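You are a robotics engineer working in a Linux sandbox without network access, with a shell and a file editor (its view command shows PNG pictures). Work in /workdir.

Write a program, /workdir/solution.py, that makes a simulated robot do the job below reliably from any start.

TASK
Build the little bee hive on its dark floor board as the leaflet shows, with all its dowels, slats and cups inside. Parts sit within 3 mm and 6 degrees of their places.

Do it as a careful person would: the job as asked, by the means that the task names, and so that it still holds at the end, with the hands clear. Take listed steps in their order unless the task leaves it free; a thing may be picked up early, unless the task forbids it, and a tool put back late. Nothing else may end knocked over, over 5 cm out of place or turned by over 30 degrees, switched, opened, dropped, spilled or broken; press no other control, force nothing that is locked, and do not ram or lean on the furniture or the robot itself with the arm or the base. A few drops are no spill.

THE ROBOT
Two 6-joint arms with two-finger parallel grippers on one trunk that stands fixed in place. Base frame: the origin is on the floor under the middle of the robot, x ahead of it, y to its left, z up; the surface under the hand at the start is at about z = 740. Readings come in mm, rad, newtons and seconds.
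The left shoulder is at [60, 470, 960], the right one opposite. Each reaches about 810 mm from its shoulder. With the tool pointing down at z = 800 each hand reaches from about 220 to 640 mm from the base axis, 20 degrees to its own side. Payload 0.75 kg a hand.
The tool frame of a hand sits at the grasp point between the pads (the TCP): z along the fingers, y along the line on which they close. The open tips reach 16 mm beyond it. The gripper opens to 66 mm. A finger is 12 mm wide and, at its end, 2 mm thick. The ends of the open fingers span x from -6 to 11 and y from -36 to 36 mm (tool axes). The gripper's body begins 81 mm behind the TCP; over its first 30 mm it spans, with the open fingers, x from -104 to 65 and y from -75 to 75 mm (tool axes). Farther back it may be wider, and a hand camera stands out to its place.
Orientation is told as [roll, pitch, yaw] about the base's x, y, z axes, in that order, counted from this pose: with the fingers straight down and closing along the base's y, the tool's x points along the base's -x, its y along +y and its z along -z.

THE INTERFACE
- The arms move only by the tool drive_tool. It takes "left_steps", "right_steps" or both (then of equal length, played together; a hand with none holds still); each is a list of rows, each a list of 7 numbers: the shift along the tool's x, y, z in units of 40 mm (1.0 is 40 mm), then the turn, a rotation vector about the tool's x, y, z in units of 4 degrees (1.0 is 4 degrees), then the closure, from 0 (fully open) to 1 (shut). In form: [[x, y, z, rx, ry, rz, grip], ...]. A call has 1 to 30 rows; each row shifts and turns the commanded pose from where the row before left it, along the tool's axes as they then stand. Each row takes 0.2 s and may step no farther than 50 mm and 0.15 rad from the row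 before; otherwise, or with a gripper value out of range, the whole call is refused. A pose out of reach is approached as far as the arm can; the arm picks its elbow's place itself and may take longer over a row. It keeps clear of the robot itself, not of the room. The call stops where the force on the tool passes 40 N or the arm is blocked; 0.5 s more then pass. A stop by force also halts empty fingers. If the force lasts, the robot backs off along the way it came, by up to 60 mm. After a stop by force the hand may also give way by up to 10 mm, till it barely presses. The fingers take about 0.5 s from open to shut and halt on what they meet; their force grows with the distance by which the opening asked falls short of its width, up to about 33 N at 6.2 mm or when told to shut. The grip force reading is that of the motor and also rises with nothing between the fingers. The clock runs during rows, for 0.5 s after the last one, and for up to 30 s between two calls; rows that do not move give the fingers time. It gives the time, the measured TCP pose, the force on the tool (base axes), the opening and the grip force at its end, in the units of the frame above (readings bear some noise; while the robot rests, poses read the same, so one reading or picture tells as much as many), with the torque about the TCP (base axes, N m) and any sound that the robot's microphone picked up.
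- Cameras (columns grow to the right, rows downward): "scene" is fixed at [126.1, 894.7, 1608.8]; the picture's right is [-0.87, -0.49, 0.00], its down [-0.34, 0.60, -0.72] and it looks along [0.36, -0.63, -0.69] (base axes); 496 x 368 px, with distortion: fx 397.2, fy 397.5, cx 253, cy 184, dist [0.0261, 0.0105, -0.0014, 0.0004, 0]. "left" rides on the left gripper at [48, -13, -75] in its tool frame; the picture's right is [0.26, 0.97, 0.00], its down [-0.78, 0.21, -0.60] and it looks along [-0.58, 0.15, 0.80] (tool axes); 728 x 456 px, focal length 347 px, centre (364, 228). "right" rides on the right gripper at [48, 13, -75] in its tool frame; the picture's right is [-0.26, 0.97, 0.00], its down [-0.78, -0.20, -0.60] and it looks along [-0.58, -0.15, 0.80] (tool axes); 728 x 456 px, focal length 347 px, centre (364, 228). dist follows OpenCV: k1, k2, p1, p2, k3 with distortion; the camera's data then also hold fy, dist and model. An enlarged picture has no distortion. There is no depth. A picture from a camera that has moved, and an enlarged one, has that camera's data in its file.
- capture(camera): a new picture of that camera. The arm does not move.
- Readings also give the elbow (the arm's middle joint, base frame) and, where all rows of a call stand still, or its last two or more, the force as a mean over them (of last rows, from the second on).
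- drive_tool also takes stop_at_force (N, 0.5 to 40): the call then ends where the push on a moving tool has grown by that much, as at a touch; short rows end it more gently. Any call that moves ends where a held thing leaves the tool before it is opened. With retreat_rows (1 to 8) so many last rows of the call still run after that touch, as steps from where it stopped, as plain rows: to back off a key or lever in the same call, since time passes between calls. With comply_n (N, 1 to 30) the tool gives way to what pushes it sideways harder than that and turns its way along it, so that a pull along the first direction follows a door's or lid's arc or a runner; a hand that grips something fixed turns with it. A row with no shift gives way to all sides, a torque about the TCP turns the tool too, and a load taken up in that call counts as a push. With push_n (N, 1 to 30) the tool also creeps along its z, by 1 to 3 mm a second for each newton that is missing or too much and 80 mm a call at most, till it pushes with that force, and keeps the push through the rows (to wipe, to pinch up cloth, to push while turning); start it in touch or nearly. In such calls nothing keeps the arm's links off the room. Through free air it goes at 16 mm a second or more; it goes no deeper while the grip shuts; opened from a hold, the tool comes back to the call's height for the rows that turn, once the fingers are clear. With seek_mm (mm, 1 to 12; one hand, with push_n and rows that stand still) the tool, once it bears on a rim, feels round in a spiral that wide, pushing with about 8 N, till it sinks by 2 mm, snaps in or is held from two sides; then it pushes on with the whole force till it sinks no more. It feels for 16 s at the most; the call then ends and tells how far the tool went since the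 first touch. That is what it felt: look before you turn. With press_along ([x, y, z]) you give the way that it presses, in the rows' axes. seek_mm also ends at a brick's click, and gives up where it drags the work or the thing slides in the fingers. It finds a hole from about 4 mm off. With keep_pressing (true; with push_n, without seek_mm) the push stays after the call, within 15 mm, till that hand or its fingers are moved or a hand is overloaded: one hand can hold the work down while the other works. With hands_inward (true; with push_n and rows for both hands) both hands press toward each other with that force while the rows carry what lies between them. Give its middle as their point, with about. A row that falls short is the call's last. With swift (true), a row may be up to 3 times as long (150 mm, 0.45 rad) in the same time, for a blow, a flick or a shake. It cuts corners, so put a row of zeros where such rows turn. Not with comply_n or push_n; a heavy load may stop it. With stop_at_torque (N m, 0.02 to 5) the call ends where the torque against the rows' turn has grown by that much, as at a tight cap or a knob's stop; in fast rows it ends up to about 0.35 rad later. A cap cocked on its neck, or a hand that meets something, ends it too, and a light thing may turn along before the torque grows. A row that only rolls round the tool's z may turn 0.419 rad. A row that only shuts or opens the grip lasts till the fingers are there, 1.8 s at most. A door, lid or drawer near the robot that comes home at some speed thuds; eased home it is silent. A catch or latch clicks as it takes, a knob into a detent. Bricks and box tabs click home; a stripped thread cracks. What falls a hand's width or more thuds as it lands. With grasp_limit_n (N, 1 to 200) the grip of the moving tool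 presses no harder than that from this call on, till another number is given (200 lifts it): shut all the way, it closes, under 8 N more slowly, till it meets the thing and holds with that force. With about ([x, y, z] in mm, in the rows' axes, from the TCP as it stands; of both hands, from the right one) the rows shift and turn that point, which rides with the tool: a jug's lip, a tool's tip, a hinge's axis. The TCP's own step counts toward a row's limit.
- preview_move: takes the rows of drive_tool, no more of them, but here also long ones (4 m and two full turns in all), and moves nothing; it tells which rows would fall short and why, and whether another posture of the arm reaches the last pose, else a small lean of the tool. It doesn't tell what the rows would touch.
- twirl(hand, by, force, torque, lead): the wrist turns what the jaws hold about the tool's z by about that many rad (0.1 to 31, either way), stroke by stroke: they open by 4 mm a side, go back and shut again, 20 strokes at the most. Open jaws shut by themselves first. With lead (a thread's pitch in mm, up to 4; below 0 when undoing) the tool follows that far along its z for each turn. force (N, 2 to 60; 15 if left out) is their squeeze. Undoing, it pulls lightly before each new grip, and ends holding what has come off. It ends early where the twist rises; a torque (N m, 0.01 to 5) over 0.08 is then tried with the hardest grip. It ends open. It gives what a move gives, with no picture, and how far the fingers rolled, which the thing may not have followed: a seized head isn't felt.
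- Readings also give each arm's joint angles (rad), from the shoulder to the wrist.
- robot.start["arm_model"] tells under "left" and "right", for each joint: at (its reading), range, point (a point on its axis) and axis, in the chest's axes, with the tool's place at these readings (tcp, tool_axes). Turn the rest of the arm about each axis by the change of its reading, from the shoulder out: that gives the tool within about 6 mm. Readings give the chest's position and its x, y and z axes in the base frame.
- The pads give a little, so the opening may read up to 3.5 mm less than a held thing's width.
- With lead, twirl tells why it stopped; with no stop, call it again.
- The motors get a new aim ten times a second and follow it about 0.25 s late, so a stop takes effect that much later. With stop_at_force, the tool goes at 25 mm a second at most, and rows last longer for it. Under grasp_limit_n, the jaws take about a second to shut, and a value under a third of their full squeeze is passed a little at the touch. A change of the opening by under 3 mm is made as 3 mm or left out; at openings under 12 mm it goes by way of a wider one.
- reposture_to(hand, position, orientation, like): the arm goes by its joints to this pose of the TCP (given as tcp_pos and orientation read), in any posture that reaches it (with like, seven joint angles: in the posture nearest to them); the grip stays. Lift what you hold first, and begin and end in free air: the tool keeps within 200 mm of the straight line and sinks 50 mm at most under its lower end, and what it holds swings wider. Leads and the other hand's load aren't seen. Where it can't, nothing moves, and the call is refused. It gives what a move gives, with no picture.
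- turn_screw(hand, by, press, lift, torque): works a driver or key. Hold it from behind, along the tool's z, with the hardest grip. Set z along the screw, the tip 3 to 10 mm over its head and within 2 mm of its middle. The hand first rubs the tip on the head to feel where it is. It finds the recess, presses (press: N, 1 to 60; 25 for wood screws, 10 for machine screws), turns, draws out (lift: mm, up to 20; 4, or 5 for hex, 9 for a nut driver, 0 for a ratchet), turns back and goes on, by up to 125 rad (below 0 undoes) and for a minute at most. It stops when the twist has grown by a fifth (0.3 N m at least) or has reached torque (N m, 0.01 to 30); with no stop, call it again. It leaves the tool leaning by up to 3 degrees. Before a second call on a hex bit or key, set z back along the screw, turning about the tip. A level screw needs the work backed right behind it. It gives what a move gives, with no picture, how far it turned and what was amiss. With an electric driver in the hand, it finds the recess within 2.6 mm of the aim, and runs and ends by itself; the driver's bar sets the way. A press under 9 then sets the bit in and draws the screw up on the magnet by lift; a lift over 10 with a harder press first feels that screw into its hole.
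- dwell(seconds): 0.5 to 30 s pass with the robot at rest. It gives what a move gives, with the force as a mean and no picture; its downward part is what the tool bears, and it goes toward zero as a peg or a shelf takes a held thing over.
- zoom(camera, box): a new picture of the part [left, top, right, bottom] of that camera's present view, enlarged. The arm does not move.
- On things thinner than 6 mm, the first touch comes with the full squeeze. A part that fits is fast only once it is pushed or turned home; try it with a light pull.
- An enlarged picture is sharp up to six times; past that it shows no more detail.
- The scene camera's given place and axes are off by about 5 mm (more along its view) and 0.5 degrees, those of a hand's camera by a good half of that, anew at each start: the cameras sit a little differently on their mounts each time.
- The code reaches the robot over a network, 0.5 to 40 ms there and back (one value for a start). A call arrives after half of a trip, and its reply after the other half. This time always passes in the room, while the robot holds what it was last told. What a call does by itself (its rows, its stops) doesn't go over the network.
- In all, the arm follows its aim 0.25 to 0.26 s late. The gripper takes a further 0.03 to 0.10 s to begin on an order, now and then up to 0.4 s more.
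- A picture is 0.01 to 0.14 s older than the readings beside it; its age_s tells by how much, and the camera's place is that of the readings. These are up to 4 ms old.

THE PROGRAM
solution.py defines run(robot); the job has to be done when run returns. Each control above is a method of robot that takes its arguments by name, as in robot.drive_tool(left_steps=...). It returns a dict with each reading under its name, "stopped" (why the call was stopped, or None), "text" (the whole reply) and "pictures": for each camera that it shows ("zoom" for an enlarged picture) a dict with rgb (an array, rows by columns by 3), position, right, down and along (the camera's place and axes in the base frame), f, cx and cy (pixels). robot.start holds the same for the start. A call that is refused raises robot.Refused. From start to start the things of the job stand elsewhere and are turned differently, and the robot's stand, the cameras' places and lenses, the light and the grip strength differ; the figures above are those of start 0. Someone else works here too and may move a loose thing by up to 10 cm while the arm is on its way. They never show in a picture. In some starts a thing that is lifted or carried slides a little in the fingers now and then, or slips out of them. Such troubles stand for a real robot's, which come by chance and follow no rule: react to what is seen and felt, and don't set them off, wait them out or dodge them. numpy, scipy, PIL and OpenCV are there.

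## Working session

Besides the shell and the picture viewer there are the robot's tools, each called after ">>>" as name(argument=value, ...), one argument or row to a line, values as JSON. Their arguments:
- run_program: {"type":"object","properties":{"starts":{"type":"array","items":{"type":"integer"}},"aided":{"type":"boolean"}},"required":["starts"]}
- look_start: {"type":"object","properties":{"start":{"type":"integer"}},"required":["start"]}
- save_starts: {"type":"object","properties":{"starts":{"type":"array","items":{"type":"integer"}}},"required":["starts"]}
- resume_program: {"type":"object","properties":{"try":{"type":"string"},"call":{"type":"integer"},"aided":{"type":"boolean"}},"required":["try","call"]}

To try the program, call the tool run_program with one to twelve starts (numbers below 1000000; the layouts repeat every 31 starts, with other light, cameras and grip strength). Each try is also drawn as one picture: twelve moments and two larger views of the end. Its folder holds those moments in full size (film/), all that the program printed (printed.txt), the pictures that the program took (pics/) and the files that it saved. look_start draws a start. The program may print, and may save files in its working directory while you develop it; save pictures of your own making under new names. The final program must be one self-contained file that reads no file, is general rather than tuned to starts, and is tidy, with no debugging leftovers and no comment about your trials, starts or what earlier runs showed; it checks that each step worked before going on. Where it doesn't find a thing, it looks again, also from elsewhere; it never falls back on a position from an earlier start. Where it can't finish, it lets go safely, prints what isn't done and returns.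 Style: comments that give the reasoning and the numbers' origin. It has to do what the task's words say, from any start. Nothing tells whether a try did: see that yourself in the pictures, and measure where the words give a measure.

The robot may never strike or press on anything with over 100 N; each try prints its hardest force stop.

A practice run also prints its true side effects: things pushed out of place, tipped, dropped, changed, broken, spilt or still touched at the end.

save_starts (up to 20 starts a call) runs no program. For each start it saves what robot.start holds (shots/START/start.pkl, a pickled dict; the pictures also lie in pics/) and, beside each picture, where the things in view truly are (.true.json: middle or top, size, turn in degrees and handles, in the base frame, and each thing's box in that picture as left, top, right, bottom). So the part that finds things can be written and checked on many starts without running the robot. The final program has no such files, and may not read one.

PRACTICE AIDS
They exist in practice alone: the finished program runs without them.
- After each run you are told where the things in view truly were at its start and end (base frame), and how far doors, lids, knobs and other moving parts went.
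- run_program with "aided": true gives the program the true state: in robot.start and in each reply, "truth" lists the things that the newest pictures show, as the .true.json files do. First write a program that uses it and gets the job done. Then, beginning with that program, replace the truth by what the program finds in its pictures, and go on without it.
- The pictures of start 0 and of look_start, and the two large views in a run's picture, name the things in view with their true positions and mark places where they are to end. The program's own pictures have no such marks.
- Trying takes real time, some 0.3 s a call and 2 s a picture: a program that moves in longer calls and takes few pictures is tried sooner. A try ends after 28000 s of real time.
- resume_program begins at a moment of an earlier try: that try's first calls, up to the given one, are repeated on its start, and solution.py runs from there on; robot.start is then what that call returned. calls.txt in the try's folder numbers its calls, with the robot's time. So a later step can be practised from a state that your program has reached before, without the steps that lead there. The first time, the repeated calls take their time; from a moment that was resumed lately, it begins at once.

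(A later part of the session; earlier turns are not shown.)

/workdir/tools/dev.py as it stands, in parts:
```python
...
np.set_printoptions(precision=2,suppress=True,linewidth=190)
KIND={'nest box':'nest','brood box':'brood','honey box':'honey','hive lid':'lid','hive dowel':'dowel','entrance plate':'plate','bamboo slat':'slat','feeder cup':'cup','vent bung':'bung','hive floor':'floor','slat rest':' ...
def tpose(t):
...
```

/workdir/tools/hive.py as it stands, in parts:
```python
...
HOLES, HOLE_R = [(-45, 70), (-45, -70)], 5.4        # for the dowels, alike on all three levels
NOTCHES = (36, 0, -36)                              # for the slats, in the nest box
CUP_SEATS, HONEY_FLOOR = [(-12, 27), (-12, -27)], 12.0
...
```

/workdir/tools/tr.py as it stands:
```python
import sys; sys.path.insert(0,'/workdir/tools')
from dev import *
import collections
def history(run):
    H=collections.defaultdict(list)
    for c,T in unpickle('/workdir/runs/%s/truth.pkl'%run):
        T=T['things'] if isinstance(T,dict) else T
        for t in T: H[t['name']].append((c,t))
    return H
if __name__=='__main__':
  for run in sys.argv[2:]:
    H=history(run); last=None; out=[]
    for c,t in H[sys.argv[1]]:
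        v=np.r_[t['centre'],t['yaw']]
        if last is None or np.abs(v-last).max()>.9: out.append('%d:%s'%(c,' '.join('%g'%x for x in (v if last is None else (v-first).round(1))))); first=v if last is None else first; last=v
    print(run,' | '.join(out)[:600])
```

```bash
cd /workdir && cat > tools/sqlog.py <<'EOF'
import sys; sys.path.insert(0,'/workdir/tools')
from tr import *
run=sys.argv[1]; H=history(run); t=H['nest box'][-1][1]['centre']; o=np.r_[np.round((t[0]+5)/50)*50,np.round((t[1]-20)/50)*50+20]
def tv(c):
    s=[]
    for n,dx in (('hive floor',7.5),('nest box',5),('brood box',0),('honey box',0),('hive lid',0)):
        x=[t for cc,t in H.get(n,[]) if cc<=c]
        if x: s.append('%g,%g'%tuple(np.array(x[-1]['centre'][:2])+[dx,0]-o)+('/%g'%((x[-1]['yaw']+135)%90-45) if x[-1]['yaw']%90 else ''))
    return ' '.join(s)
for l in open('/workdir/runs/%s/log.txt'%run):
    l=l.rstrip().replace('[ ','[').replace('  ',' ')
    if 'nudge' in l or 'MISFIT' in l: print(l.split(' F ')[0],'TRUE',tv(int(l.split()[0])))
    elif 'TROUBLE' in l or 'Error' in l or (len(sys.argv)>2 and 'insist' in l): print(l)
EOF
python3 tools/sqlog.py 022_start4 1
```

```text
639 MISFIT [-1.0 -0.1 0.2] [-2.8 -0.1 0.3] [-3.6 0.4 0.5] [-3.0 0.2 0.7] TRUE -0.5,0 -2,0 -3,0 -4,0 -4,-1
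653 nudge nest [-1.0 -0.2 0.2] [-2.7 0.1 0.4] [-3.4 0.6 0.8] [-3.5 -0.6 0.9] aim [0.0 0.0 0.0] TRUE -0.5,0 -2,0 -3,0 -4,0 -5,0/1
653 nudge brood [-1.0 -0.2 0.2] [-2.7 0.1 0.4] [-3.4 0.6 0.8] [-3.5 -0.6 0.9] aim [0.0 0.0 0.0] TRUE -0.5,0 -2,0 -3,0 -4,0 -5,0/1
663  insist 9 [-0.3 -0.8 -1.0 -0.1 0.1 0.0] [-0.5 0.5 1.2 -0.1 0.0 -0.1]
664 nudge brood [-0.7 -1.0 0.2] [-2.7 0.2 0.3] [-3.9 1.1 0.9] [-2.6 0.4 -0.0] aim [2.0 -0.1 -0.3] TRUE -0.5,0 -2,0 -3,0 -4,0/1 -2,-1/1
674  insist 9 [1.8 0.6 -0.7 0.5 -0.3 -0.6] [-0.2 0.4 0.9 0.0 -0.9 0.1]
675 nudge brood [-0.5 -1.7 0.2] [-2.7 0.2 0.3] [-3.8 1.0 0.5] [-3.6 -0.7 0.7] aim [4.0 -0.2 -0.5] TRUE -0.5,0 -2,0 -3,0 -4,-1 2,0
681  insist 6 [0.5 -0.2 0.1 -0.1 0.0 0.1] [-0.1 1.0 -0.2 -0.2 -0.1 0.5]
682 nudge brood [-0.5 -1.9 0.1] [-2.6 0.3 0.3] [-4.0 1.4 0.4] [-3.6 -0.3 0.6] aim [5.9 -0.4 -0.7] TRUE -0.5,0 -2,0 -3,0 -4,-1 2,-1
686  insist 4 [-0.4 -0.5 -0.0 -0.1 0.0 0.3] [-0.3 0.6 0.3 -0.3 0.9 0.5]
687 nudge brood [-0.5 -2.2 0.1] [-2.6 0.4 0.2] [-3.8 2.2 0.1] [-3.4 0.3 0.3] aim [7.9 -0.6 -1.0] TRUE -0.5,0 -2,0 -3,0 -4,0 3,-1
697  insist 9 [2.2 -2.5 1.5 -0.1 0.1 -0.2] [-0.2 0.5 0.6 0.3 -0.2 -0.4]
698 nudge brood [-0.8 -1.2 0.1] [-3.0 2.0 0.2] [-5.2 2.6 -0.0] [-6.9 2.2 1.8] aim [9.9 -0.9 -1.2] TRUE -0.5,0 -2,0 -3,-1 -4,-2 8,-3
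702  insist 4 [-0.4 -0.2 -0.5 0.0 -0.0 0.4] [0.4 0.9 0.1 -0.2 0.8 -0.1]
703 nudge brood [-0.7 -1.1 0.1] [-3.0 2.4 0.2] [-5.3 3.0 -0.1] [-4.8 1.2 0.2] aim [11.6 -2.0 -1.3] TRUE -0.5,0 -2,0 -3,-1 -4,-2 7,-3/-1
712  insist 9 [0.1 -0.5 0.2 -0.2 0.3 -0.2] [-0.5 0.2 0.7 -0.2 0.2 1.0]
713 nudge brood [-0.7 -1.2 0.1] [-3.1 2.3 0.2] [-5.6 3.2 -0.2] [-6.8 3.0 1.6] aim [12.0 -3.2 -1.4] TRUE -0.5,0 -2,0 -3,-1 -5,-3 8,-4/-1
723  insist 9 [-0.6 -1.8 0.1 -0.2 0.3 0.4] [0.3 0.5 0.4 0.3 1.0 0.4]
724 nudge brood [0.8 -0.1 0.3] [-1.0 0.2 0.5] [-1.7 0.7 0.9] [-1.8 -0.4 1.0] aim [12.0 -4.4 -1.5] TRUE -0.5,0 -2,-1 -4,-3 -4,-5 7,-6
734  insist 9 [-1.0 -0.6 -1.1 -0.2 0.3 0.3] [-0.3 0.2 1.0 0.0 0.5 1.0]
735 nudge brood [-1.1 -1.9 0.2] [-3.5 1.6 0.2] [-6.2 3.7 -1.4] [-5.7 1.7 -1.1] aim [12.0 -4.7 -2.0] TRUE -0.5,0 -2,-1 -3,-3 -4,-4/-1 7,-5/-1
745  insist 9 [0.7 -1.2 -0.8 -0.2 0.0 -0.1] [0.0 0.1 0.0 -0.5 1.2 1.5]
746 nudge honey [0.1 5.6 0.5] [-3.0 11.7 0.7] [-5.3 18.2 1.1] [-5.2 16.8 1.2] aim [12.0 -5.5 -2.1] TRUE -0.5,0 -2,-1 -4,-3 -4,-5/-1 8,-6/-1
756  insist 9 [-0.3 -0.3 0.6 -0.2 0.3 -0.5] [-0.6 0.3 0.6 -0.5 0.0 1.2]
757 nudge honey [0.1 5.5 0.6] [-3.1 11.8 0.6] [-5.3 18.5 0.9] [-5.3 17.1 1.0] aim [12.0 -7.4 -2.2] TRUE -0.5,0 -2,-2 -4,-4 -4,-6/-1 8,-7/-1
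767  insist 9 [2.1 0.9 -1.4 0.3 -0.4 -0.2] [-1.5 0.6 0.6 -0.6 -0.6 -0.0]
768 nudge honey [0.2 5.5 0.4] [-2.3 11.2 0.3] [-3.8 17.3 0.5] [-3.8 15.9 0.6] aim [12.0 -9.4 -2.3] TRUE -0.5,0 -2,-2 -3,-4 -3,-7/-2 10,-8/-2
776  insist 8 [0.1 0.2 0.0 -0.1 -0.3 0.2] [-1.0 0.8 0.3 -1.1 1.0 -0.2]
777 nudge honey [0.8 -0.1 0.4] [-1.0 0.3 0.6] [-1.7 0.8 1.0] [-1.8 -0.4 1.1] aim [12.0 -11.3 -2.3] TRUE -0.5,0 -3,-2 -4,-5 -5,-9/-1 8,-10/-1
777  insist 0 [-0.0 0.3 0.0 -0.1 -0.3 1.0] [-1.1 1.1 -0.3 -0.9 1.6 -0.9]
778 nudge honey [0.8 -0.3 0.5] [-1.0 0.1 0.7] [-1.7 0.6 1.1] [-1.8 -0.6 1.2] aim [12.0 -12.0 -3.3] TRUE -0.5,0 -3,-2 -4,-5 -5,-9/-1 8,-10/-1
778  insist 0 [-0.0 -0.3 0.0 -0.1 -0.3 1.5] [-1.2 1.3 -0.6 -0.7 2.0 -1.5]
779 nudge honey [0.7 0.2 0.3] [-1.0 0.5 0.5] [-1.7 1.0 0.9] [-1.8 -0.2 1.0] aim [12.0 -12.0 -4.0] TRUE -0.5,0 -3,-2 -4,-5 -5,-9/-1 8,-10/-1
779  insist 0 [-0.0 -0.3 0.0 -0.1 -0.3 1.5] [-1.2 1.3 -0.6 -0.7 2.0 -1.5]
780 nudge honey [0.8 -0.2 0.4] [-1.0 0.2 0.6] [-1.7 0.7 1.0] [-1.8 -0.5 1.2] aim [12.0 -12.0 -4.0] TRUE -0.5,0 -3,-2 -4,-5 -5,-9/-1 8,-10/-1
780  insist 0 [-0.0 -0.3 0.0 -0.1 -0.3 1.5] [-1.2 1.3 -0.6 -0.7 2.0 -1.5]
781 nudge honey [0.7 0.1 0.4] [-1.1 0.5 0.6] [-1.8 0.9 1.0] [-1.9 -0.2 1.1] aim [12.0 -12.0 -4.0] TRUE -0.5,0 -3,-2 -4,-5 -5,-9/-1 8,-10/-1
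781  insist 0 [-0.0 -0.3 0.0 -0.1 -0.3 1.5] [-1.2 1.3 -0.6 -0.7 2.0 -1.5]
782 nudge honey [0.8 0.0 0.4] [-1.0 0.3 0.6] [-1.7 0.8 1.0] [-1.8 -0.3 1.1] aim [12.0 -12.0 -4.0] TRUE -0.5,0 -3,-2 -4,-5 -5,-9/-1 8,-10/-1
782  insist 0 [-0.0 -0.3 0.0 -0.1 -0.3 1.5] [-1.2 1.3 -0.6 -0.7 2.0 -1.5]
783 nudge honey [0.8 -0.2 0.5] [-1.0 0.2 0.7] [-1.7 0.7 1.1] [-1.8 -0.5 1.2] aim [12.0 -12.0 -4.0] TRUE -0.5,0 -3,-2 -4,-5 -5,-9/-1 8,-10/-1
783  insist 0 [-0.0 -0.3 0.0 -0.1 -0.3 1.5] [-1.2 1.3 -0.6 -0.7 2.0 -1.5]
784 nudge lid [0.7 -0.1 0.4] [-1.1 0.2 0.6] [-1.8 0.7 1.0] [-1.9 -0.5 1.2] aim [12.0 -12.0 -4.0] TRUE -0.5,0 -3,-2 -4,-5 -5,-9/-1 8,-10/-1
794  insist 9 [-0.0 0.5 -0.8 0.1 -0.1 0.1] [-1.8 -0.1 0.5 -0.2 0.5 -0.2]
795 nudge lid [1.1 -0.1 0.2] [-0.7 0.2 0.4] [-1.4 0.7 0.8] [-1.5 -0.5 0.9] aim [12.0 -11.6 -4.0] TRUE -1.5,0 -2,-2 -3,-5/-1 -4,-8/-2 8,-9/-2
796  insist 1 [-0.2 -0.2 -0.5 0.2 0.0 0.1] [-1.9 0.0 0.1 -0.3 0.9 0.1]
797 nudge lid [1.0 -0.0 0.2] [-0.8 0.3 0.4] [-1.5 0.8 0.8] [-1.6 -0.4 0.9] aim [12.0 -11.1 -4.0] TRUE -1.5,0 -2,-2 -3,-5/-1 -4,-8/-2 8,-10/-2
807  insist 9 [0.8 1.5 -1.2 0.2 0.1 -0.3] [-0.7 0.5 0.6 0.1 -0.6 -0.0]
808 nudge lid [1.2 -0.1 0.2] [-0.6 0.3 0.4] [-1.3 0.7 0.8] [-1.4 -0.4 1.0] aim [12.0 -10.7 -4.0] TRUE -1.5,0 -2,-2 -3,-5/-1 -3,-8/-3 9,-9/-3
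818  insist 9 [2.6 0.5 -0.3 0.3 -0.4 -0.3] [-0.4 0.5 0.3 -0.5 -0.4 0.5]
819 nudge lid [1.2 -0.0 0.2] [-0.6 0.3 0.4] [-1.3 0.8 0.8] [-1.4 -0.4 1.0] aim [12.0 -10.3 -4.0] TRUE -1.5,0 -2,-2 -3,-5/-1 -3,-8/-2 10,-9/-3
825  insist 6 [0.4 0.3 -0.3 0.0 0.1 -0.3] [-0.1 0.1 0.7 -0.1 -0.6 0.6]
826 nudge lid [1.2 0.1 0.2] [-0.6 0.4 0.4] [-1.3 0.9 0.8] [-1.4 -0.3 0.9] aim [12.0 -9.9 -4.0] TRUE -1.5,0 -2,-2 -3,-5/-1 -3,-8/-2 8,-9/-3
826  insist 0 [0.3 0.0 -0.3 0.0 0.1 -0.3] [-0.1 0.0 0.8 -0.1 -0.7 0.5]
827 nudge lid [1.2 0.0 0.2] [-0.6 0.4 0.4] [-1.3 0.8 0.8] [-1.4 -0.3 0.9] aim [12.0 -9.6 -4.0] TRUE -1.5,0 -2,-2 -3,-5/-1 -3,-8/-2 9,-9/-3
827  insist 0 [0.3 -0.3 -0.3 0.0 0.1 -0.3] [-0.1 -0.0 0.9 -0.1 -0.7 0.5]
828 nudge lid [1.3 -0.2 0.2] [-0.5 0.1 0.4] [-1.2 0.6 0.8] [-1.3 -0.6 0.9] aim [12.0 -9.3 -4.0] TRUE -1.5,0 -2,-2 -3,-5/-1 -3,-8/-2 9,-9/-3
838  insist 9 [-0.6 -0.2 1.4 -0.1 0.3 -0.5] [0.1 0.1 0.1 -0.2 -0.5 0.2]
839 nudge lid [1.2 0.1 0.1] [-0.6 0.4 0.3] [-1.3 0.9 0.7] [-1.4 -0.3 0.9] aim [12.0 -8.7 -4.0] TRUE -1.5,0 -2,-2 -3,-5/-1 -3,-7/-3 7,-8/-3
842  insist 3 [-0.0 0.0 0.3 0.2 -0.2 0.4] [-0.1 0.4 0.3 0.3 0.1 0.3]
843 nudge lid [1.3 -0.1 0.2] [-0.5 0.2 0.4] [-1.2 0.7 0.8] [-1.3 -0.5 0.9] aim [12.0 -8.4 -4.0] TRUE -1.5,0 -2,-2 -3,-5/-1 -3,-7/-3 8,-7/-2
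843  insist 0 [-0.0 -0.4 0.3 0.2 -0.2 0.4] [-0.1 0.3 0.4 0.3 0.1 0.3]
860 MISFIT [-1.1 -2.6 -0.6] [-1.2 -4.8 -1.5] [6.4 -4.9 -1.2] [9.4 -6.7 -3.2] TRUE -1.5,0 -2,-2 -3,-5/-1 -3,-7/-3 8,-7/-2
870 nudge nest [-1.3 -2.0 -0.3] [-1.8 -3.6 -1.5] [6.9 -3.7 -2.0] [8.3 -6.5 -2.9] aim [0.0 0.0 0.0] TRUE -1.5,0 -2,-2 -3,-5/-1 -3,-7/-3 7,-7/-2
880  insist 9 [0.6 1.2 0.8 0.3 0.0 -0.0] [-0.2 0.8 0.7 0.1 -0.6 -0.3]
881 nudge nest [-1.0 -2.7 -0.0] [-2.2 -2.6 -1.5] [3.6 -5.7 -3.0] [5.5 -8.5 -3.7] aim [1.1 1.7 0.3] TRUE -1.5,0 -2,-2 -3,-5/-1 -3,-7/-3 9,-4/-2
891  insist 9 [-0.7 -1.0 0.5 -0.6 0.2 0.3] [0.4 1.6 -0.2 -0.3 0.9 0.2]
892 nudge nest [-0.9 -3.1 -0.1] [-2.0 -2.2 -1.4] [3.1 -5.0 -2.8] [5.1 -8.1 -3.4] aim [1.8 3.5 0.3] TRUE -1.5,0 -2,-2 -2,-5/-1 -3,-7/-3 8,-4/-2
897  insist 5 [-0.0 -0.0 0.2 -0.2 -0.2 0.2] [0.7 1.2 0.7 -0.8 0.6 -0.6]
898 nudge nest [-0.8 -3.5 0.0] [-2.0 -2.0 -1.4] [2.5 -4.1 -2.2] [4.7 -7.3 -2.9] aim [2.4 5.5 0.4] TRUE -1.5,0 -2,-2 -2,-5/-1 -3,-7/-3 10,-2/-2
903  insist 5 [0.3 -0.1 0.1 -0.0 -0.2 -0.1] [1.1 1.5 0.3 -0.5 0.5 0.1]
904 nudge nest [-1.5 -2.9 0.1] [-2.9 -0.9 -1.2] [2.0 -3.2 -2.6] [4.1 -6.5 -3.2] aim [2.8 7.4 0.4] TRUE -1.5,0 -2,-2 -2,-5/-1 -3,-7/-3 11,0/-2
906  insist 2 [0.1 0.0 0.2 -0.2 0.0 0.1] [1.1 1.7 0.2 0.0 -0.0 0.0]
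907 nudge nest [-1.6 -2.9 0.1] [-2.8 -0.8 -1.2] [1.7 -2.8 -2.3] [3.9 -6.2 -2.9] aim [3.7 9.2 0.3] TRUE -1.5,0 -2,-2 -2,-5/-1 -3,-7/-3 11,2/-2
917  insist 9 [-1.7 0.1 -0.0 -0.2 -0.1 0.2] [-0.1 1.2 0.4 -0.8 0.7 -0.2]
918 nudge nest [-1.4 -3.0 0.1] [-2.7 -0.4 -1.1] [1.5 -2.0 -2.3] [3.7 -5.6 -2.9] aim [4.7 10.9 0.2] TRUE -1.5,0 -2,-2 -2,-5/-1 -3,-7/-3 10,4/-2
920  insist 2 [-0.0 0.3 -0.0 -0.3 -0.1 0.2] [-0.5 1.9 -0.7 -0.2 0.2 0.4]
921 nudge nest [2.2 -7.8 -0.3] [1.6 -9.2 -1.5] [10.4 -9.4 -2.0] [11.8 -12.4 -2.9] aim [5.5 12.0 0.2] TRUE -1.5,0 -2,-2 -2,-5/-1 -3,-7/-3 13,6/-2
921  insist 0 [0.4 0.3 0.2 -0.3 -0.1 0.1] [-0.5 2.0 -0.9 -0.3 0.3 0.4]
922 nudge nest [-1.3 -2.8 0.0] [-2.6 -0.2 -1.2] [1.9 -2.1 -2.9] [4.1 -5.6 -3.4] aim [5.0 12.0 0.3] TRUE -0.5,0 -2,-2 -2,-5/-1 -3,-7/-3 13,6/-2
922  insist 0 [-0.4 0.4 -0.1 -0.3 -0.1 0.1] [-0.4 1.7 -0.4 -0.3 0.1 0.4]
923 nudge nest [2.3 -8.0 -0.4] [1.7 -9.4 -1.5] [10.4 -9.6 -2.0] [11.9 -12.5 -2.9] aim [5.9 12.0 0.3] TRUE -0.5,0 -2,-2 -2,-5/-1 -2,-7/-3 13,6/-2
923  insist 0 [0.1 0.4 0.2 -0.3 -0.1 0.0] [-0.4 1.8 -0.6 -0.3 0.1 0.5]
924 nudge brood [2.3 -8.0 -0.4] [1.7 -9.5 -1.5] [10.5 -9.6 -2.0] [11.9 -12.6 -2.9] aim [5.3 12.0 0.4] TRUE -0.5,0 -2,-2 -2,-5/-1 -2,-7/-3 13,6/-2
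934  insist 9 [0.9 -1.0 -0.1 -0.3 -0.1 -0.1] [0.4 1.0 0.6 -0.5 0.4 -0.1]
935 nudge brood [2.5 -8.6 -0.4] [ 1.9 -10.0 -1.5] [10.6 -10.2 -2.0] [12.1 -13.1 -2.9] aim [5.0 12.0 0.7] TRUE -0.5,0 -2,-2 -2,-4/-1 -2,-7/-3 13,4/-2
945  insist 9 [-1.9 1.0 0.2 -0.4 0.1 0.5] [0.0 1.0 0.3 -0.2 0.1 -0.1]
946 nudge brood [-1.3 -2.0 -0.3] [-1.8 -3.6 -1.5] [6.9 -3.7 -2.0] [8.3 -6.5 -2.9] aim [4.6 12.0 1.0] TRUE -0.5,0 -2,-2 -2,-4/-1 -2,-7/-3 11,7/-1
956  insist 9 [1.2 -1.0 -0.1 0.0 0.2 -0.4] [0.1 0.8 0.4 -0.0 -0.1 -0.3]
957 nudge brood [-1.3 -2.0 -0.3] [-1.8 -3.6 -1.5] [6.9 -3.7 -2.0] [8.3 -6.5 -2.9] aim [5.5 12.0 1.6] TRUE -0.5,0 -2,-2 -2,-4/-1 -2,-7/-3 14,4/-1
957  insist 0 [0.1 -0.6 -0.2 0.0 0.2 -1.0] [0.3 0.2 1.5 -0.2 -0.8 0.3]
958 nudge brood [-1.3 -2.0 -0.3] [-1.8 -3.6 -1.5] [6.9 -3.7 -2.0] [8.3 -6.5 -2.9] aim [6.3 12.0 2.3] TRUE -0.5,0 -2,-2 -2,-4/-1 -2,-7/-3 14,4/-1
959  insist 1 [-0.3 -0.1 -0.2 -0.1 -0.3 0.2] [0.2 1.1 -0.2 0.0 0.3 -1.0]
960 nudge brood [-1.3 -2.0 -0.3] [-1.8 -3.6 -1.5] [6.9 -3.7 -2.0] [8.3 -6.5 -2.9] aim [7.2 12.0 3.0] TRUE -0.5,0 -2,-2 -2,-4/-1 -2,-7/-3 15,5
970  insist 9 [0.8 0.1 -0.2 0.1 0.0 -0.3] [0.2 1.1 -0.4 -0.0 0.1 0.1]
971 nudge brood [-1.3 -2.0 -0.3] [-1.8 -3.6 -1.5] [6.9 -3.7 -2.0] [8.3 -6.5 -2.9] aim [8.1 12.0 3.7] TRUE -0.5,0 -2,-2 -2,-4/-1 -2,-7/-2 16,5
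971  insist 0 [-0.3 0.2 -0.4 0.1 0.1 -0.6] [0.3 0.6 0.5 -0.1 -0.5 0.3]
972 nudge brood [-1.3 -2.0 -0.3] [-1.8 -3.6 -1.5] [6.9 -3.7 -2.0] [8.3 -6.5 -2.9] aim [8.9 12.0 4.0] TRUE -0.5,0 -2,-2 -2,-4/-1 -2,-7/-2 16,5
982  insist 9 [-1.7 -2.3 -0.2 -0.4 0.2 0.3] [-0.2 -0.0 0.4 -0.1 0.6 -0.6]
983 nudge brood [-1.3 -2.0 -0.3] [-1.8 -3.6 -1.5] [6.9 -3.7 -2.0] [8.3 -6.5 -2.9] aim [9.8 12.0 4.0] TRUE -0.5,0 -2,-2 -2,-4/-1 -2,-7/-2 15,3/1
984  insist 1 [0.3 -0.4 0.2 -0.2 -0.2 0.5] [-0.1 0.9 -1.2 -0.0 0.6 -0.2]
985 nudge brood [-1.3 -2.0 -0.3] [-1.8 -3.6 -1.5] [6.9 -3.7 -2.0] [8.3 -6.5 -2.9] aim [10.6 12.0 4.0] TRUE -0.5,0 -2,-2 -2,-4/-1 -2,-7/-2 19,5/1
986  insist 1 [0.0 0.2 -0.0 -0.2 -0.0 0.2] [-0.2 0.6 -0.5 0.2 -0.0 0.3]
987 nudge honey [-1.3 -2.0 -0.3] [-1.8 -3.6 -1.5] [6.9 -3.7 -2.0] [8.3 -6.5 -2.9] aim [11.5 12.0 4.0] TRUE -0.5,0 -2,-2 -2,-4/-1 -2,-7/-2 20,6/1
992  insist 5 [0.0 -0.4 0.1 0.0 0.0 -0.1] [0.3 -0.4 1.1 -0.1 -0.6 -0.3]
993 nudge honey [-1.3 -2.0 -0.3] [-1.8 -3.6 -1.5] [6.9 -3.7 -2.0] [8.3 -6.5 -2.9] aim [9.8 12.0 4.0] TRUE -0.5,0 -2,-2 -2,-4/-1 -2,-7/-2 17,5/1
1003  insist 9 [5.1 -2.3 -0.4 0.1 -0.5 -0.6] [0.1 0.5 -0.5 0.2 -0.4 0.0]
1004 nudge honey [-1.3 -2.0 -0.3] [-1.8 -3.6 -1.5] [6.9 -3.7 -2.0] [8.3 -6.5 -2.9] aim [8.1 12.0 4.0] TRUE -0.5,0 -2,-2 -2,-4/-1 -2,-7/-2 21,3/1
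1014  insist 9 [-1.2 -1.2 -0.1 0.0 0.2 0.3] [0.6 -0.1 0.4 0.6 0.4 -0.3]
1015 nudge honey [-1.3 -2.0 -0.3] [-1.8 -3.6 -1.5] [6.9 -3.7 -2.0] [8.3 -6.5 -2.9] aim [6.4 12.0 4.0] TRUE -0.5,0 -2,-2 -2,-4/-1 -2,-7/-2 7,7/2
1025  insist 9 [2.3 0.9 0.1 0.2 -0.3 -0.5] [0.2 -0.0 0.8 0.2 -1.4 0.1]
1026 nudge honey [-1.3 -2.0 -0.3] [-1.8 -3.6 -1.5] [6.9 -3.7 -2.0] [8.3 -6.5 -2.9] aim [4.7 12.0 4.0] TRUE -0.5,0 -2,-2 -2,-4/-1 -2,-7/-2 15,6/1
1036  insist 9 [2.6 -2.1 0.5 -0.2 -0.1 -0.5] [-0.2 0.2 0.0 0.2 -0.4 0.1]
1037 nudge honey [-1.3 -2.0 -0.3] [-1.8 -3.6 -1.5] [6.9 -3.7 -2.0] [8.3 -6.5 -2.9] aim [3.0 12.0 4.0] TRUE -0.5,0 -2,-2 -2,-4/-1 -2,-7/-2 13,3/1
1047  insist 9 [5.2 -1.9 -0.7 0.3 -0.4 -0.8] [0.2 -0.1 1.4 0.5 -1.2 -0.4]
1048 nudge honey [-1.3 -2.0 -0.3] [-1.8 -3.6 -1.5] [6.9 -3.7 -2.0] [8.3 -6.5 -2.9] aim [1.3 12.0 4.0] TRUE -0.5,0 -2,-2 -2,-4/-1 -2,-7/-2 14,3
1058  insist 9 [-6.5 6.7 -0.3 0.0 0.1 1.0] [0.2 -0.2 0.4 0.2 -0.3 -0.6]
1059 nudge honey [-1.3 -2.0 -0.3] [-1.8 -3.6 -1.5] [6.9 -3.7 -2.0] [8.3 -6.5 -2.9] aim [-0.4 12.0 4.0] TRUE -0.5,0 -2,-2 -2,-4/-1 -2,-6/-2 1,13/2
1069  insist 9 [0.6 0.1 0.5 -0.0 -0.0 -0.1] [0.2 0.8 -1.3 0.1 -0.1 0.1]
1070 nudge honey [-1.3 -2.0 -0.3] [-1.8 -3.6 -1.5] [6.9 -3.7 -2.0] [8.3 -6.5 -2.9] aim [-2.1 12.0 4.0] TRUE -0.5,0 -2,-2 -2,-4/-1 -2,-6/-2 6,6/1
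1072  insist 2 [0.3 -0.1 -0.5 -0.0 0.1 0.2] [0.3 -0.0 0.0 0.1 0.1 -0.4]
1073 nudge honey [-1.3 -2.0 -0.3] [-1.8 -3.6 -1.5] [6.9 -3.7 -2.0] [8.3 -6.5 -2.9] aim [-3.8 12.0 4.0] TRUE -0.5,0 -2,-2 -2,-4/-1 -2,-6/-2 4,5/1
1083  insist 9 [-1.4 0.5 -0.5 -0.2 0.2 0.1] [-0.8 0.3 -0.0 -0.4 0.5 0.4]
1084 nudge lid [-1.3 -2.0 -0.3] [-1.8 -3.6 -1.5] [6.9 -3.7 -2.0] [8.3 -6.5 -2.9] aim [-5.6 12.0 4.0] TRUE -0.5,0 -2,-2 -2,-4/-1 -2,-6/-2 1,6/1
1091  insist 7 [-0.2 -0.4 -0.4 -0.1 -0.0 -0.0] [0.5 0.1 -0.3 0.3 0.2 -0.0]
1092 nudge lid [-1.3 -2.0 -0.3] [-1.8 -3.6 -1.5] [6.9 -3.7 -2.0] [8.3 -6.5 -2.9] aim [-7.1 12.0 4.0] TRUE -0.5,0 -2,-2 -2,-4/-1 -2,-6/-2 -1,6/1
1102  insist 9 [-2.1 2.6 0.6 0.1 -0.0 0.2] [0.1 0.4 -0.3 0.3 -0.1 -0.3]
1103 nudge lid [-1.3 -2.0 -0.3] [-1.8 -3.6 -1.5] [6.9 -3.7 -2.0] [8.3 -6.5 -2.9] aim [-8.6 12.0 4.0] TRUE -0.5,0 -2,-2 -2,-4/-1 -2,-6/-2 -3,8/1
1113  insist 9 [1.2 -0.8 -0.3 0.1 0.2 -0.2] [0.6 -0.1 0.2 -0.1 0.7 0.0]
1114 nudge lid [-1.3 -2.0 -0.3] [-1.8 -3.6 -1.5] [6.9 -3.7 -2.0] [8.3 -6.5 -2.9] aim [-10.1 12.0  4.0] TRUE -0.5,0 -2,-2 -2,-4/-1 -3,-6/-2 -2,5/1
1124  insist 9 [-1.8 3.3 0.6 0.5 0.2 0.1] [-0.4 0.5 0.4 -0.4 0.4 -0.2]
1125 nudge lid [-1.3 -2.0 -0.3] [-1.8 -3.6 -1.5] [6.9 -3.7 -2.0] [8.3 -6.5 -2.9] aim [-11.6 12.0  4.0] TRUE -0.5,0 -2,-2 -2,-4/-1 -3,-6/-2 -6,9/1
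1135  insist 9 [0.9 -0.8 0.4 -0.1 -0.2 -0.2] [1.4 0.7 0.4 0.0 -0.1 0.1]
1136 nudge lid [-1.3 -2.0 -0.3] [-1.8 -3.6 -1.5] [6.9 -3.7 -2.0] [8.3 -6.5 -2.9] aim [-12.0 12.0  4.0] TRUE -0.5,0 -2,-2 -2,-4/-1 -3,-6/-2 -3,4/1
1139  insist 3 [-0.3 -0.3 0.2 -0.1 0.3 0.0] [1.5 1.4 -0.4 0.8 0.7 -0.2]
1140 nudge lid [-1.3 -2.0 -0.3] [-1.8 -3.6 -1.5] [6.9 -3.7 -2.0] [8.3 -6.5 -2.9] aim [-12.0 12.0  4.0] TRUE -0.5,0 -2,-2 -2,-4/-1 -4,-5/-2 -5,5/1
1140  insist 0 [-0.3 -0.4 0.2 -0.1 0.3 0.0] [1.5 1.4 -0.4 0.8 0.7 -0.2]
1141 nudge lid [-1.3 -2.0 -0.3] [-1.8 -3.6 -1.5] [6.9 -3.7 -2.0] [8.3 -6.5 -2.9] aim [-12.0 12.0  4.0] TRUE -1.5,0 -2,-2 -2,-4/-1 -4,-5/-2 -5,5/1
1141  insist 0 [-0.3 -0.4 0.2 -0.1 0.3 0.0] [1.5 1.4 -0.4 0.8 0.7 -0.2]
1142 nudge lid [-1.3 -2.0 -0.3] [-1.8 -3.6 -1.5] [6.9 -3.7 -2.0] [8.3 -6.5 -2.9] aim [-12.0 12.0  4.0] TRUE -1.5,0 -2,-2 -2,-4/-1 -4,-5/-2 -5,5/1
1142  insist 0 [-0.3 -0.4 0.2 -0.1 0.3 0.0] [1.5 1.4 -0.4 0.8 0.7 -0.2]
1143 nudge lid [-1.3 -2.0 -0.3] [-1.8 -3.6 -1.5] [6.9 -3.7 -2.0] [8.3 -6.5 -2.9] aim [-12.0 12.0  4.0] TRUE -1.5,0 -2,-2 -2,-4/-1 -4,-5/-2 -5,5/1
1143  insist 0 [-0.3 -0.4 0.2 -0.1 0.3 0.0] [1.5 1.4 -0.4 0.8 0.7 -0.2]
```

```bash
cd /workdir && wc -l src/*.py tools/*.py && cat src/a_base.py src/b_belief.py
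```

```text
   106 src/a_base.py
   101 src/b_belief.py
   242 src/c_shapes.py
   218 src/d_vision.py
    87 src/e_hunt.py
   345 src/f_arm.py
   147 src/g_bench.py
   219 src/h_plan.py
   278 src/i_skills.py
   317 src/j_job.py
    15 tools/armfit.py
     3 tools/build.py
    18 tools/cam.py
    10 tools/dbg.py
    85 tools/dev.py
    36 tools/dry.py
     6 tools/ed.py
  2081 tools/hive.py
    14 tools/job_dev.py
    30 tools/kin.py
    28 tools/lagdata.py
    21 tools/meas.py
    17 tools/mont.py
    21 tools/notes.py
     8 tools/pics.py
    23 tools/plan_test.py
    15 tools/plot.py
    15 tools/plot2.py
    40 tools/pshapes.py
    32 tools/replay.py
    20 tools/shapefit.py
    10 tools/sq_dev.py
    13 tools/sqlog.py
     8 tools/stock_test.py
    23 tools/survey_test.py
    39 tools/sv.py
    62 tools/tourfit.py
    16 tools/tr.py
  4769 total
"""Builds the little bee hive in the order of its leaflet.

The arms are soft and their readings are some degrees off, so everything is done by sight.  Every
picture is matched with the edges of the known parts; that corrects one joint estimate of the
arms' errors, the cameras' mounts and the parts' places.  A planner picks the hand and the grasp
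for each part, and hands it on by way of the table where one grasp can't do both ends.

Units are mm, rad and N.  A pose is a 4 x 4 matrix, in the base frame unless said otherwise.
"""
import itertools
import time

import cv2
import numpy as np
from scipy.spatial import ConvexHull
from scipy.spatial.transform import Rotation

cv2.setNumThreads(1)
inv, norm, rad = np.linalg.inv, np.linalg.norm, np.radians

TABLE = 740.0                       # height of the table, from the task
UP = np.array([0.0, 0.0, 1.0])
SIDE = {"left": -1, "right": 1}     # the left arm is the mirror image of the right one


class Trouble(Exception):
    """A step didn't work; the text says how."""


# ---------------------------------------------------------------------------------------------
# Poses.  A twist is six numbers: a shift and a rotation vector.
# ---------------------------------------------------------------------------------------------

def rot(axis, angle):
    """Rotation about the x, y or z axis (0, 1, 2); the angle may be an array."""
    angle = np.asarray(angle, float)
    i, j = (axis + 1) % 3, (axis + 2) % 3
    R = np.zeros(angle.shape + (3, 3))
    R[..., axis, axis] = 1
    R[..., i, i] = R[..., j, j] = np.cos(angle)
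    R[..., j, i] = np.sin(angle)
    R[..., i, j] = -R[..., j, i]
    return R


def pose(R=np.eye(3), p=(0, 0, 0)):
    R, p = np.asarray(R, float), np.asarray(p, float)
    T = np.zeros(np.broadcast_shapes(R.shape[:-2], p.shape[:-1]) + (4, 4))
    T[..., :3, :3], T[..., :3, 3], T[..., 3, 3] = R, p, 1
    return T


def shift(x=0.0, y=0.0, z=0.0):
    return pose(p=np.stack(np.broadcast_arrays(x, y, z), -1))


def turn(axis, angle):
    return pose(rot(axis, angle))


def upright(x, y, z, yaw=0.0):
    return shift(x, y, z) @ turn(2, yaw)


def yaw_of(T):
    return np.arctan2(T[..., 1, 0] - T[..., 0, 1], T[..., 0, 0] + T[..., 1, 1])


def lean_of(T):
    return np.arccos(np.clip(T[..., 2, 2], -1, 1))


def apply(T, points):
    return np.asarray(points, float) @ np.swapaxes(T[..., :3, :3], -1, -2) + (
        T[:3, 3] if T.ndim == 2 else T[..., None, :3, 3])


def twist(x):
    x = np.asarray(x, float)
    return pose(cv2.Rodrigues(x[3:].copy())[0], x[:3])


def between(A, B):
    """The shift and the rotation vector, in base axes, that take pose A to pose B."""
    return np.r_[B[:3, 3] - A[:3, 3], Rotation.from_matrix(B[:3, :3] @ A[:3, :3].T).as_rotvec()]


def untwist(T):
    return between(np.eye(4), T)


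def moved(T, x):
    """T shifted, and turned about its own origin, by the twist x in base axes."""
    return pose(twist(x)[:3, :3] @ T[:3, :3], T[:3, 3] + x[:3])


def adjoint(T):
    """Takes a small twist in the frame T to the same motion in the frame that T is given in."""
    R = T[:3, :3]
    return np.block([[R, np.cross(T[:3, 3], R, axis=0)], [np.zeros((3, 3)), R]])


def spread(shift_mm, turn_deg):
    """Six standard deviations; each argument is one number or one for each of x, y, z."""
    return np.r_[np.broadcast_to(shift_mm, 3), rad(np.broadcast_to(turn_deg, 3))].astype(float)


# ---------------------------------------------------------------------------------------------
# What is known: a tree of frames whose errors share one covariance (a Kalman filter)
# ---------------------------------------------------------------------------------------------

class Belief:
    def __init__(self):
        self.frames, self.P = [], np.zeros((0, 0))

    def add(self, frame, sigma):
        n = len(self.P)
        self.frames.append(frame)
        self.P = np.pad(self.P, (0, 6))
        self.P[n:, n:] = np.diag(sigma ** 2)
        return slice(n, n + 6)

    def save(self):
        return self.P.copy(), [(frame, frame.parent, frame.local) for frame in self.frames]

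    def restore(self, saved):
        self.P, self.frames = saved[0].copy(), [entry[0] for entry in saved[1]]
        for frame, frame.parent, frame.local in saved[1]:
            pass

    def correct(self, step, gained):
        for frame in self.frames:
            frame.local = frame.stepped(step)
        self.P = self.P - gained
        self.P = (self.P + self.P.T) / 2

    def jacobian(self, frame, reference, about):
        """How the errors move the frame against the reference, as a twist in the frame about."""
        J = frame.jacobian() - (reference.jacobian() if reference else 0)
        return adjoint(inv(about)) @ J

    def doubt(self, frame, reference, about):
        J = self.jacobian(frame, reference, about)
        return np.sqrt(np.maximum(((J @ self.P) * J).sum(1), 0))

    def tie(self, frame, reference, about, miss, sigma):
        """Takes in that the frame lies off its estimate by the twist miss, within sigma."""
        known = np.isfinite(sigma)
        J = self.jacobian(frame, reference, about)[known]
        gain = self.P @ J.T @ inv(J @ self.P @ J.T + np.diag(sigma[known] ** 2))
        self.correct(gain @ miss[known], gain @ J @ self.P)

    def loosen(self, frame, sigma, about=None):
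        """Allows that the frame has moved by so much (in the frame about, else its own)."""
        L = np.diag(sigma) if about is None else adjoint(inv(frame.T) @ about) * sigma
        self.P[frame.index, frame.index] += L @ L.T

    def fade(self, frame, keep, sigma):
        """Keeps only a share of what is known of a frame that is sigma off its parent."""
        frame.local = twist(keep * untwist(frame.local))
        self.P[frame.index] *= keep
        self.P[:, frame.index] *= keep
        self.loosen(frame, sigma * np.sqrt(1 - keep ** 2))

    def attach(self, frame, parent):
        """From now on the frame rides with this parent (None: the room)."""
        T = frame.T
        J = self.jacobian(frame, parent, T)
        self.P[frame.index] = J @ self.P
        self.P[:, frame.index] = self.P @ J.T
        frame.parent, frame.local = parent, inv(parent.T) @ T if parent else T

    def put(self, frame, parent, local, sigma):
        """Forgets where the frame was and takes it to be at local on the parent."""
        self.fade(frame, 0, sigma)
        frame.parent, frame.local = parent, local


class Frame:
    """A pose on its parent; its error is a twist in its own axes."""

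    def __init__(self, belief, parent, local, sigma):
        self.belief, self.parent, self.local = belief, parent, local
        self.index = belief.add(self, sigma)

    @property
    def T(self):
        return self.pose()

    def stepped(self, step):
        return self.local if step is None else self.local @ twist(step[self.index])

    def on_parent(self, step):
        return self.stepped(step)

    def pose(self, step=None):
        """The pose, if the errors of all frames were as in step."""
        return self.parent.pose(step) @ self.on_parent(step) if self.parent else self.on_parent(step)

    def own_jacobian(self):
        return adjoint(self.T)

    def jacobian(self):
        J = self.parent.jacobian() if self.parent else np.zeros((6, len(self.belief.P)))
        J[:, self.index] = self.own_jacobian()
        return J
```

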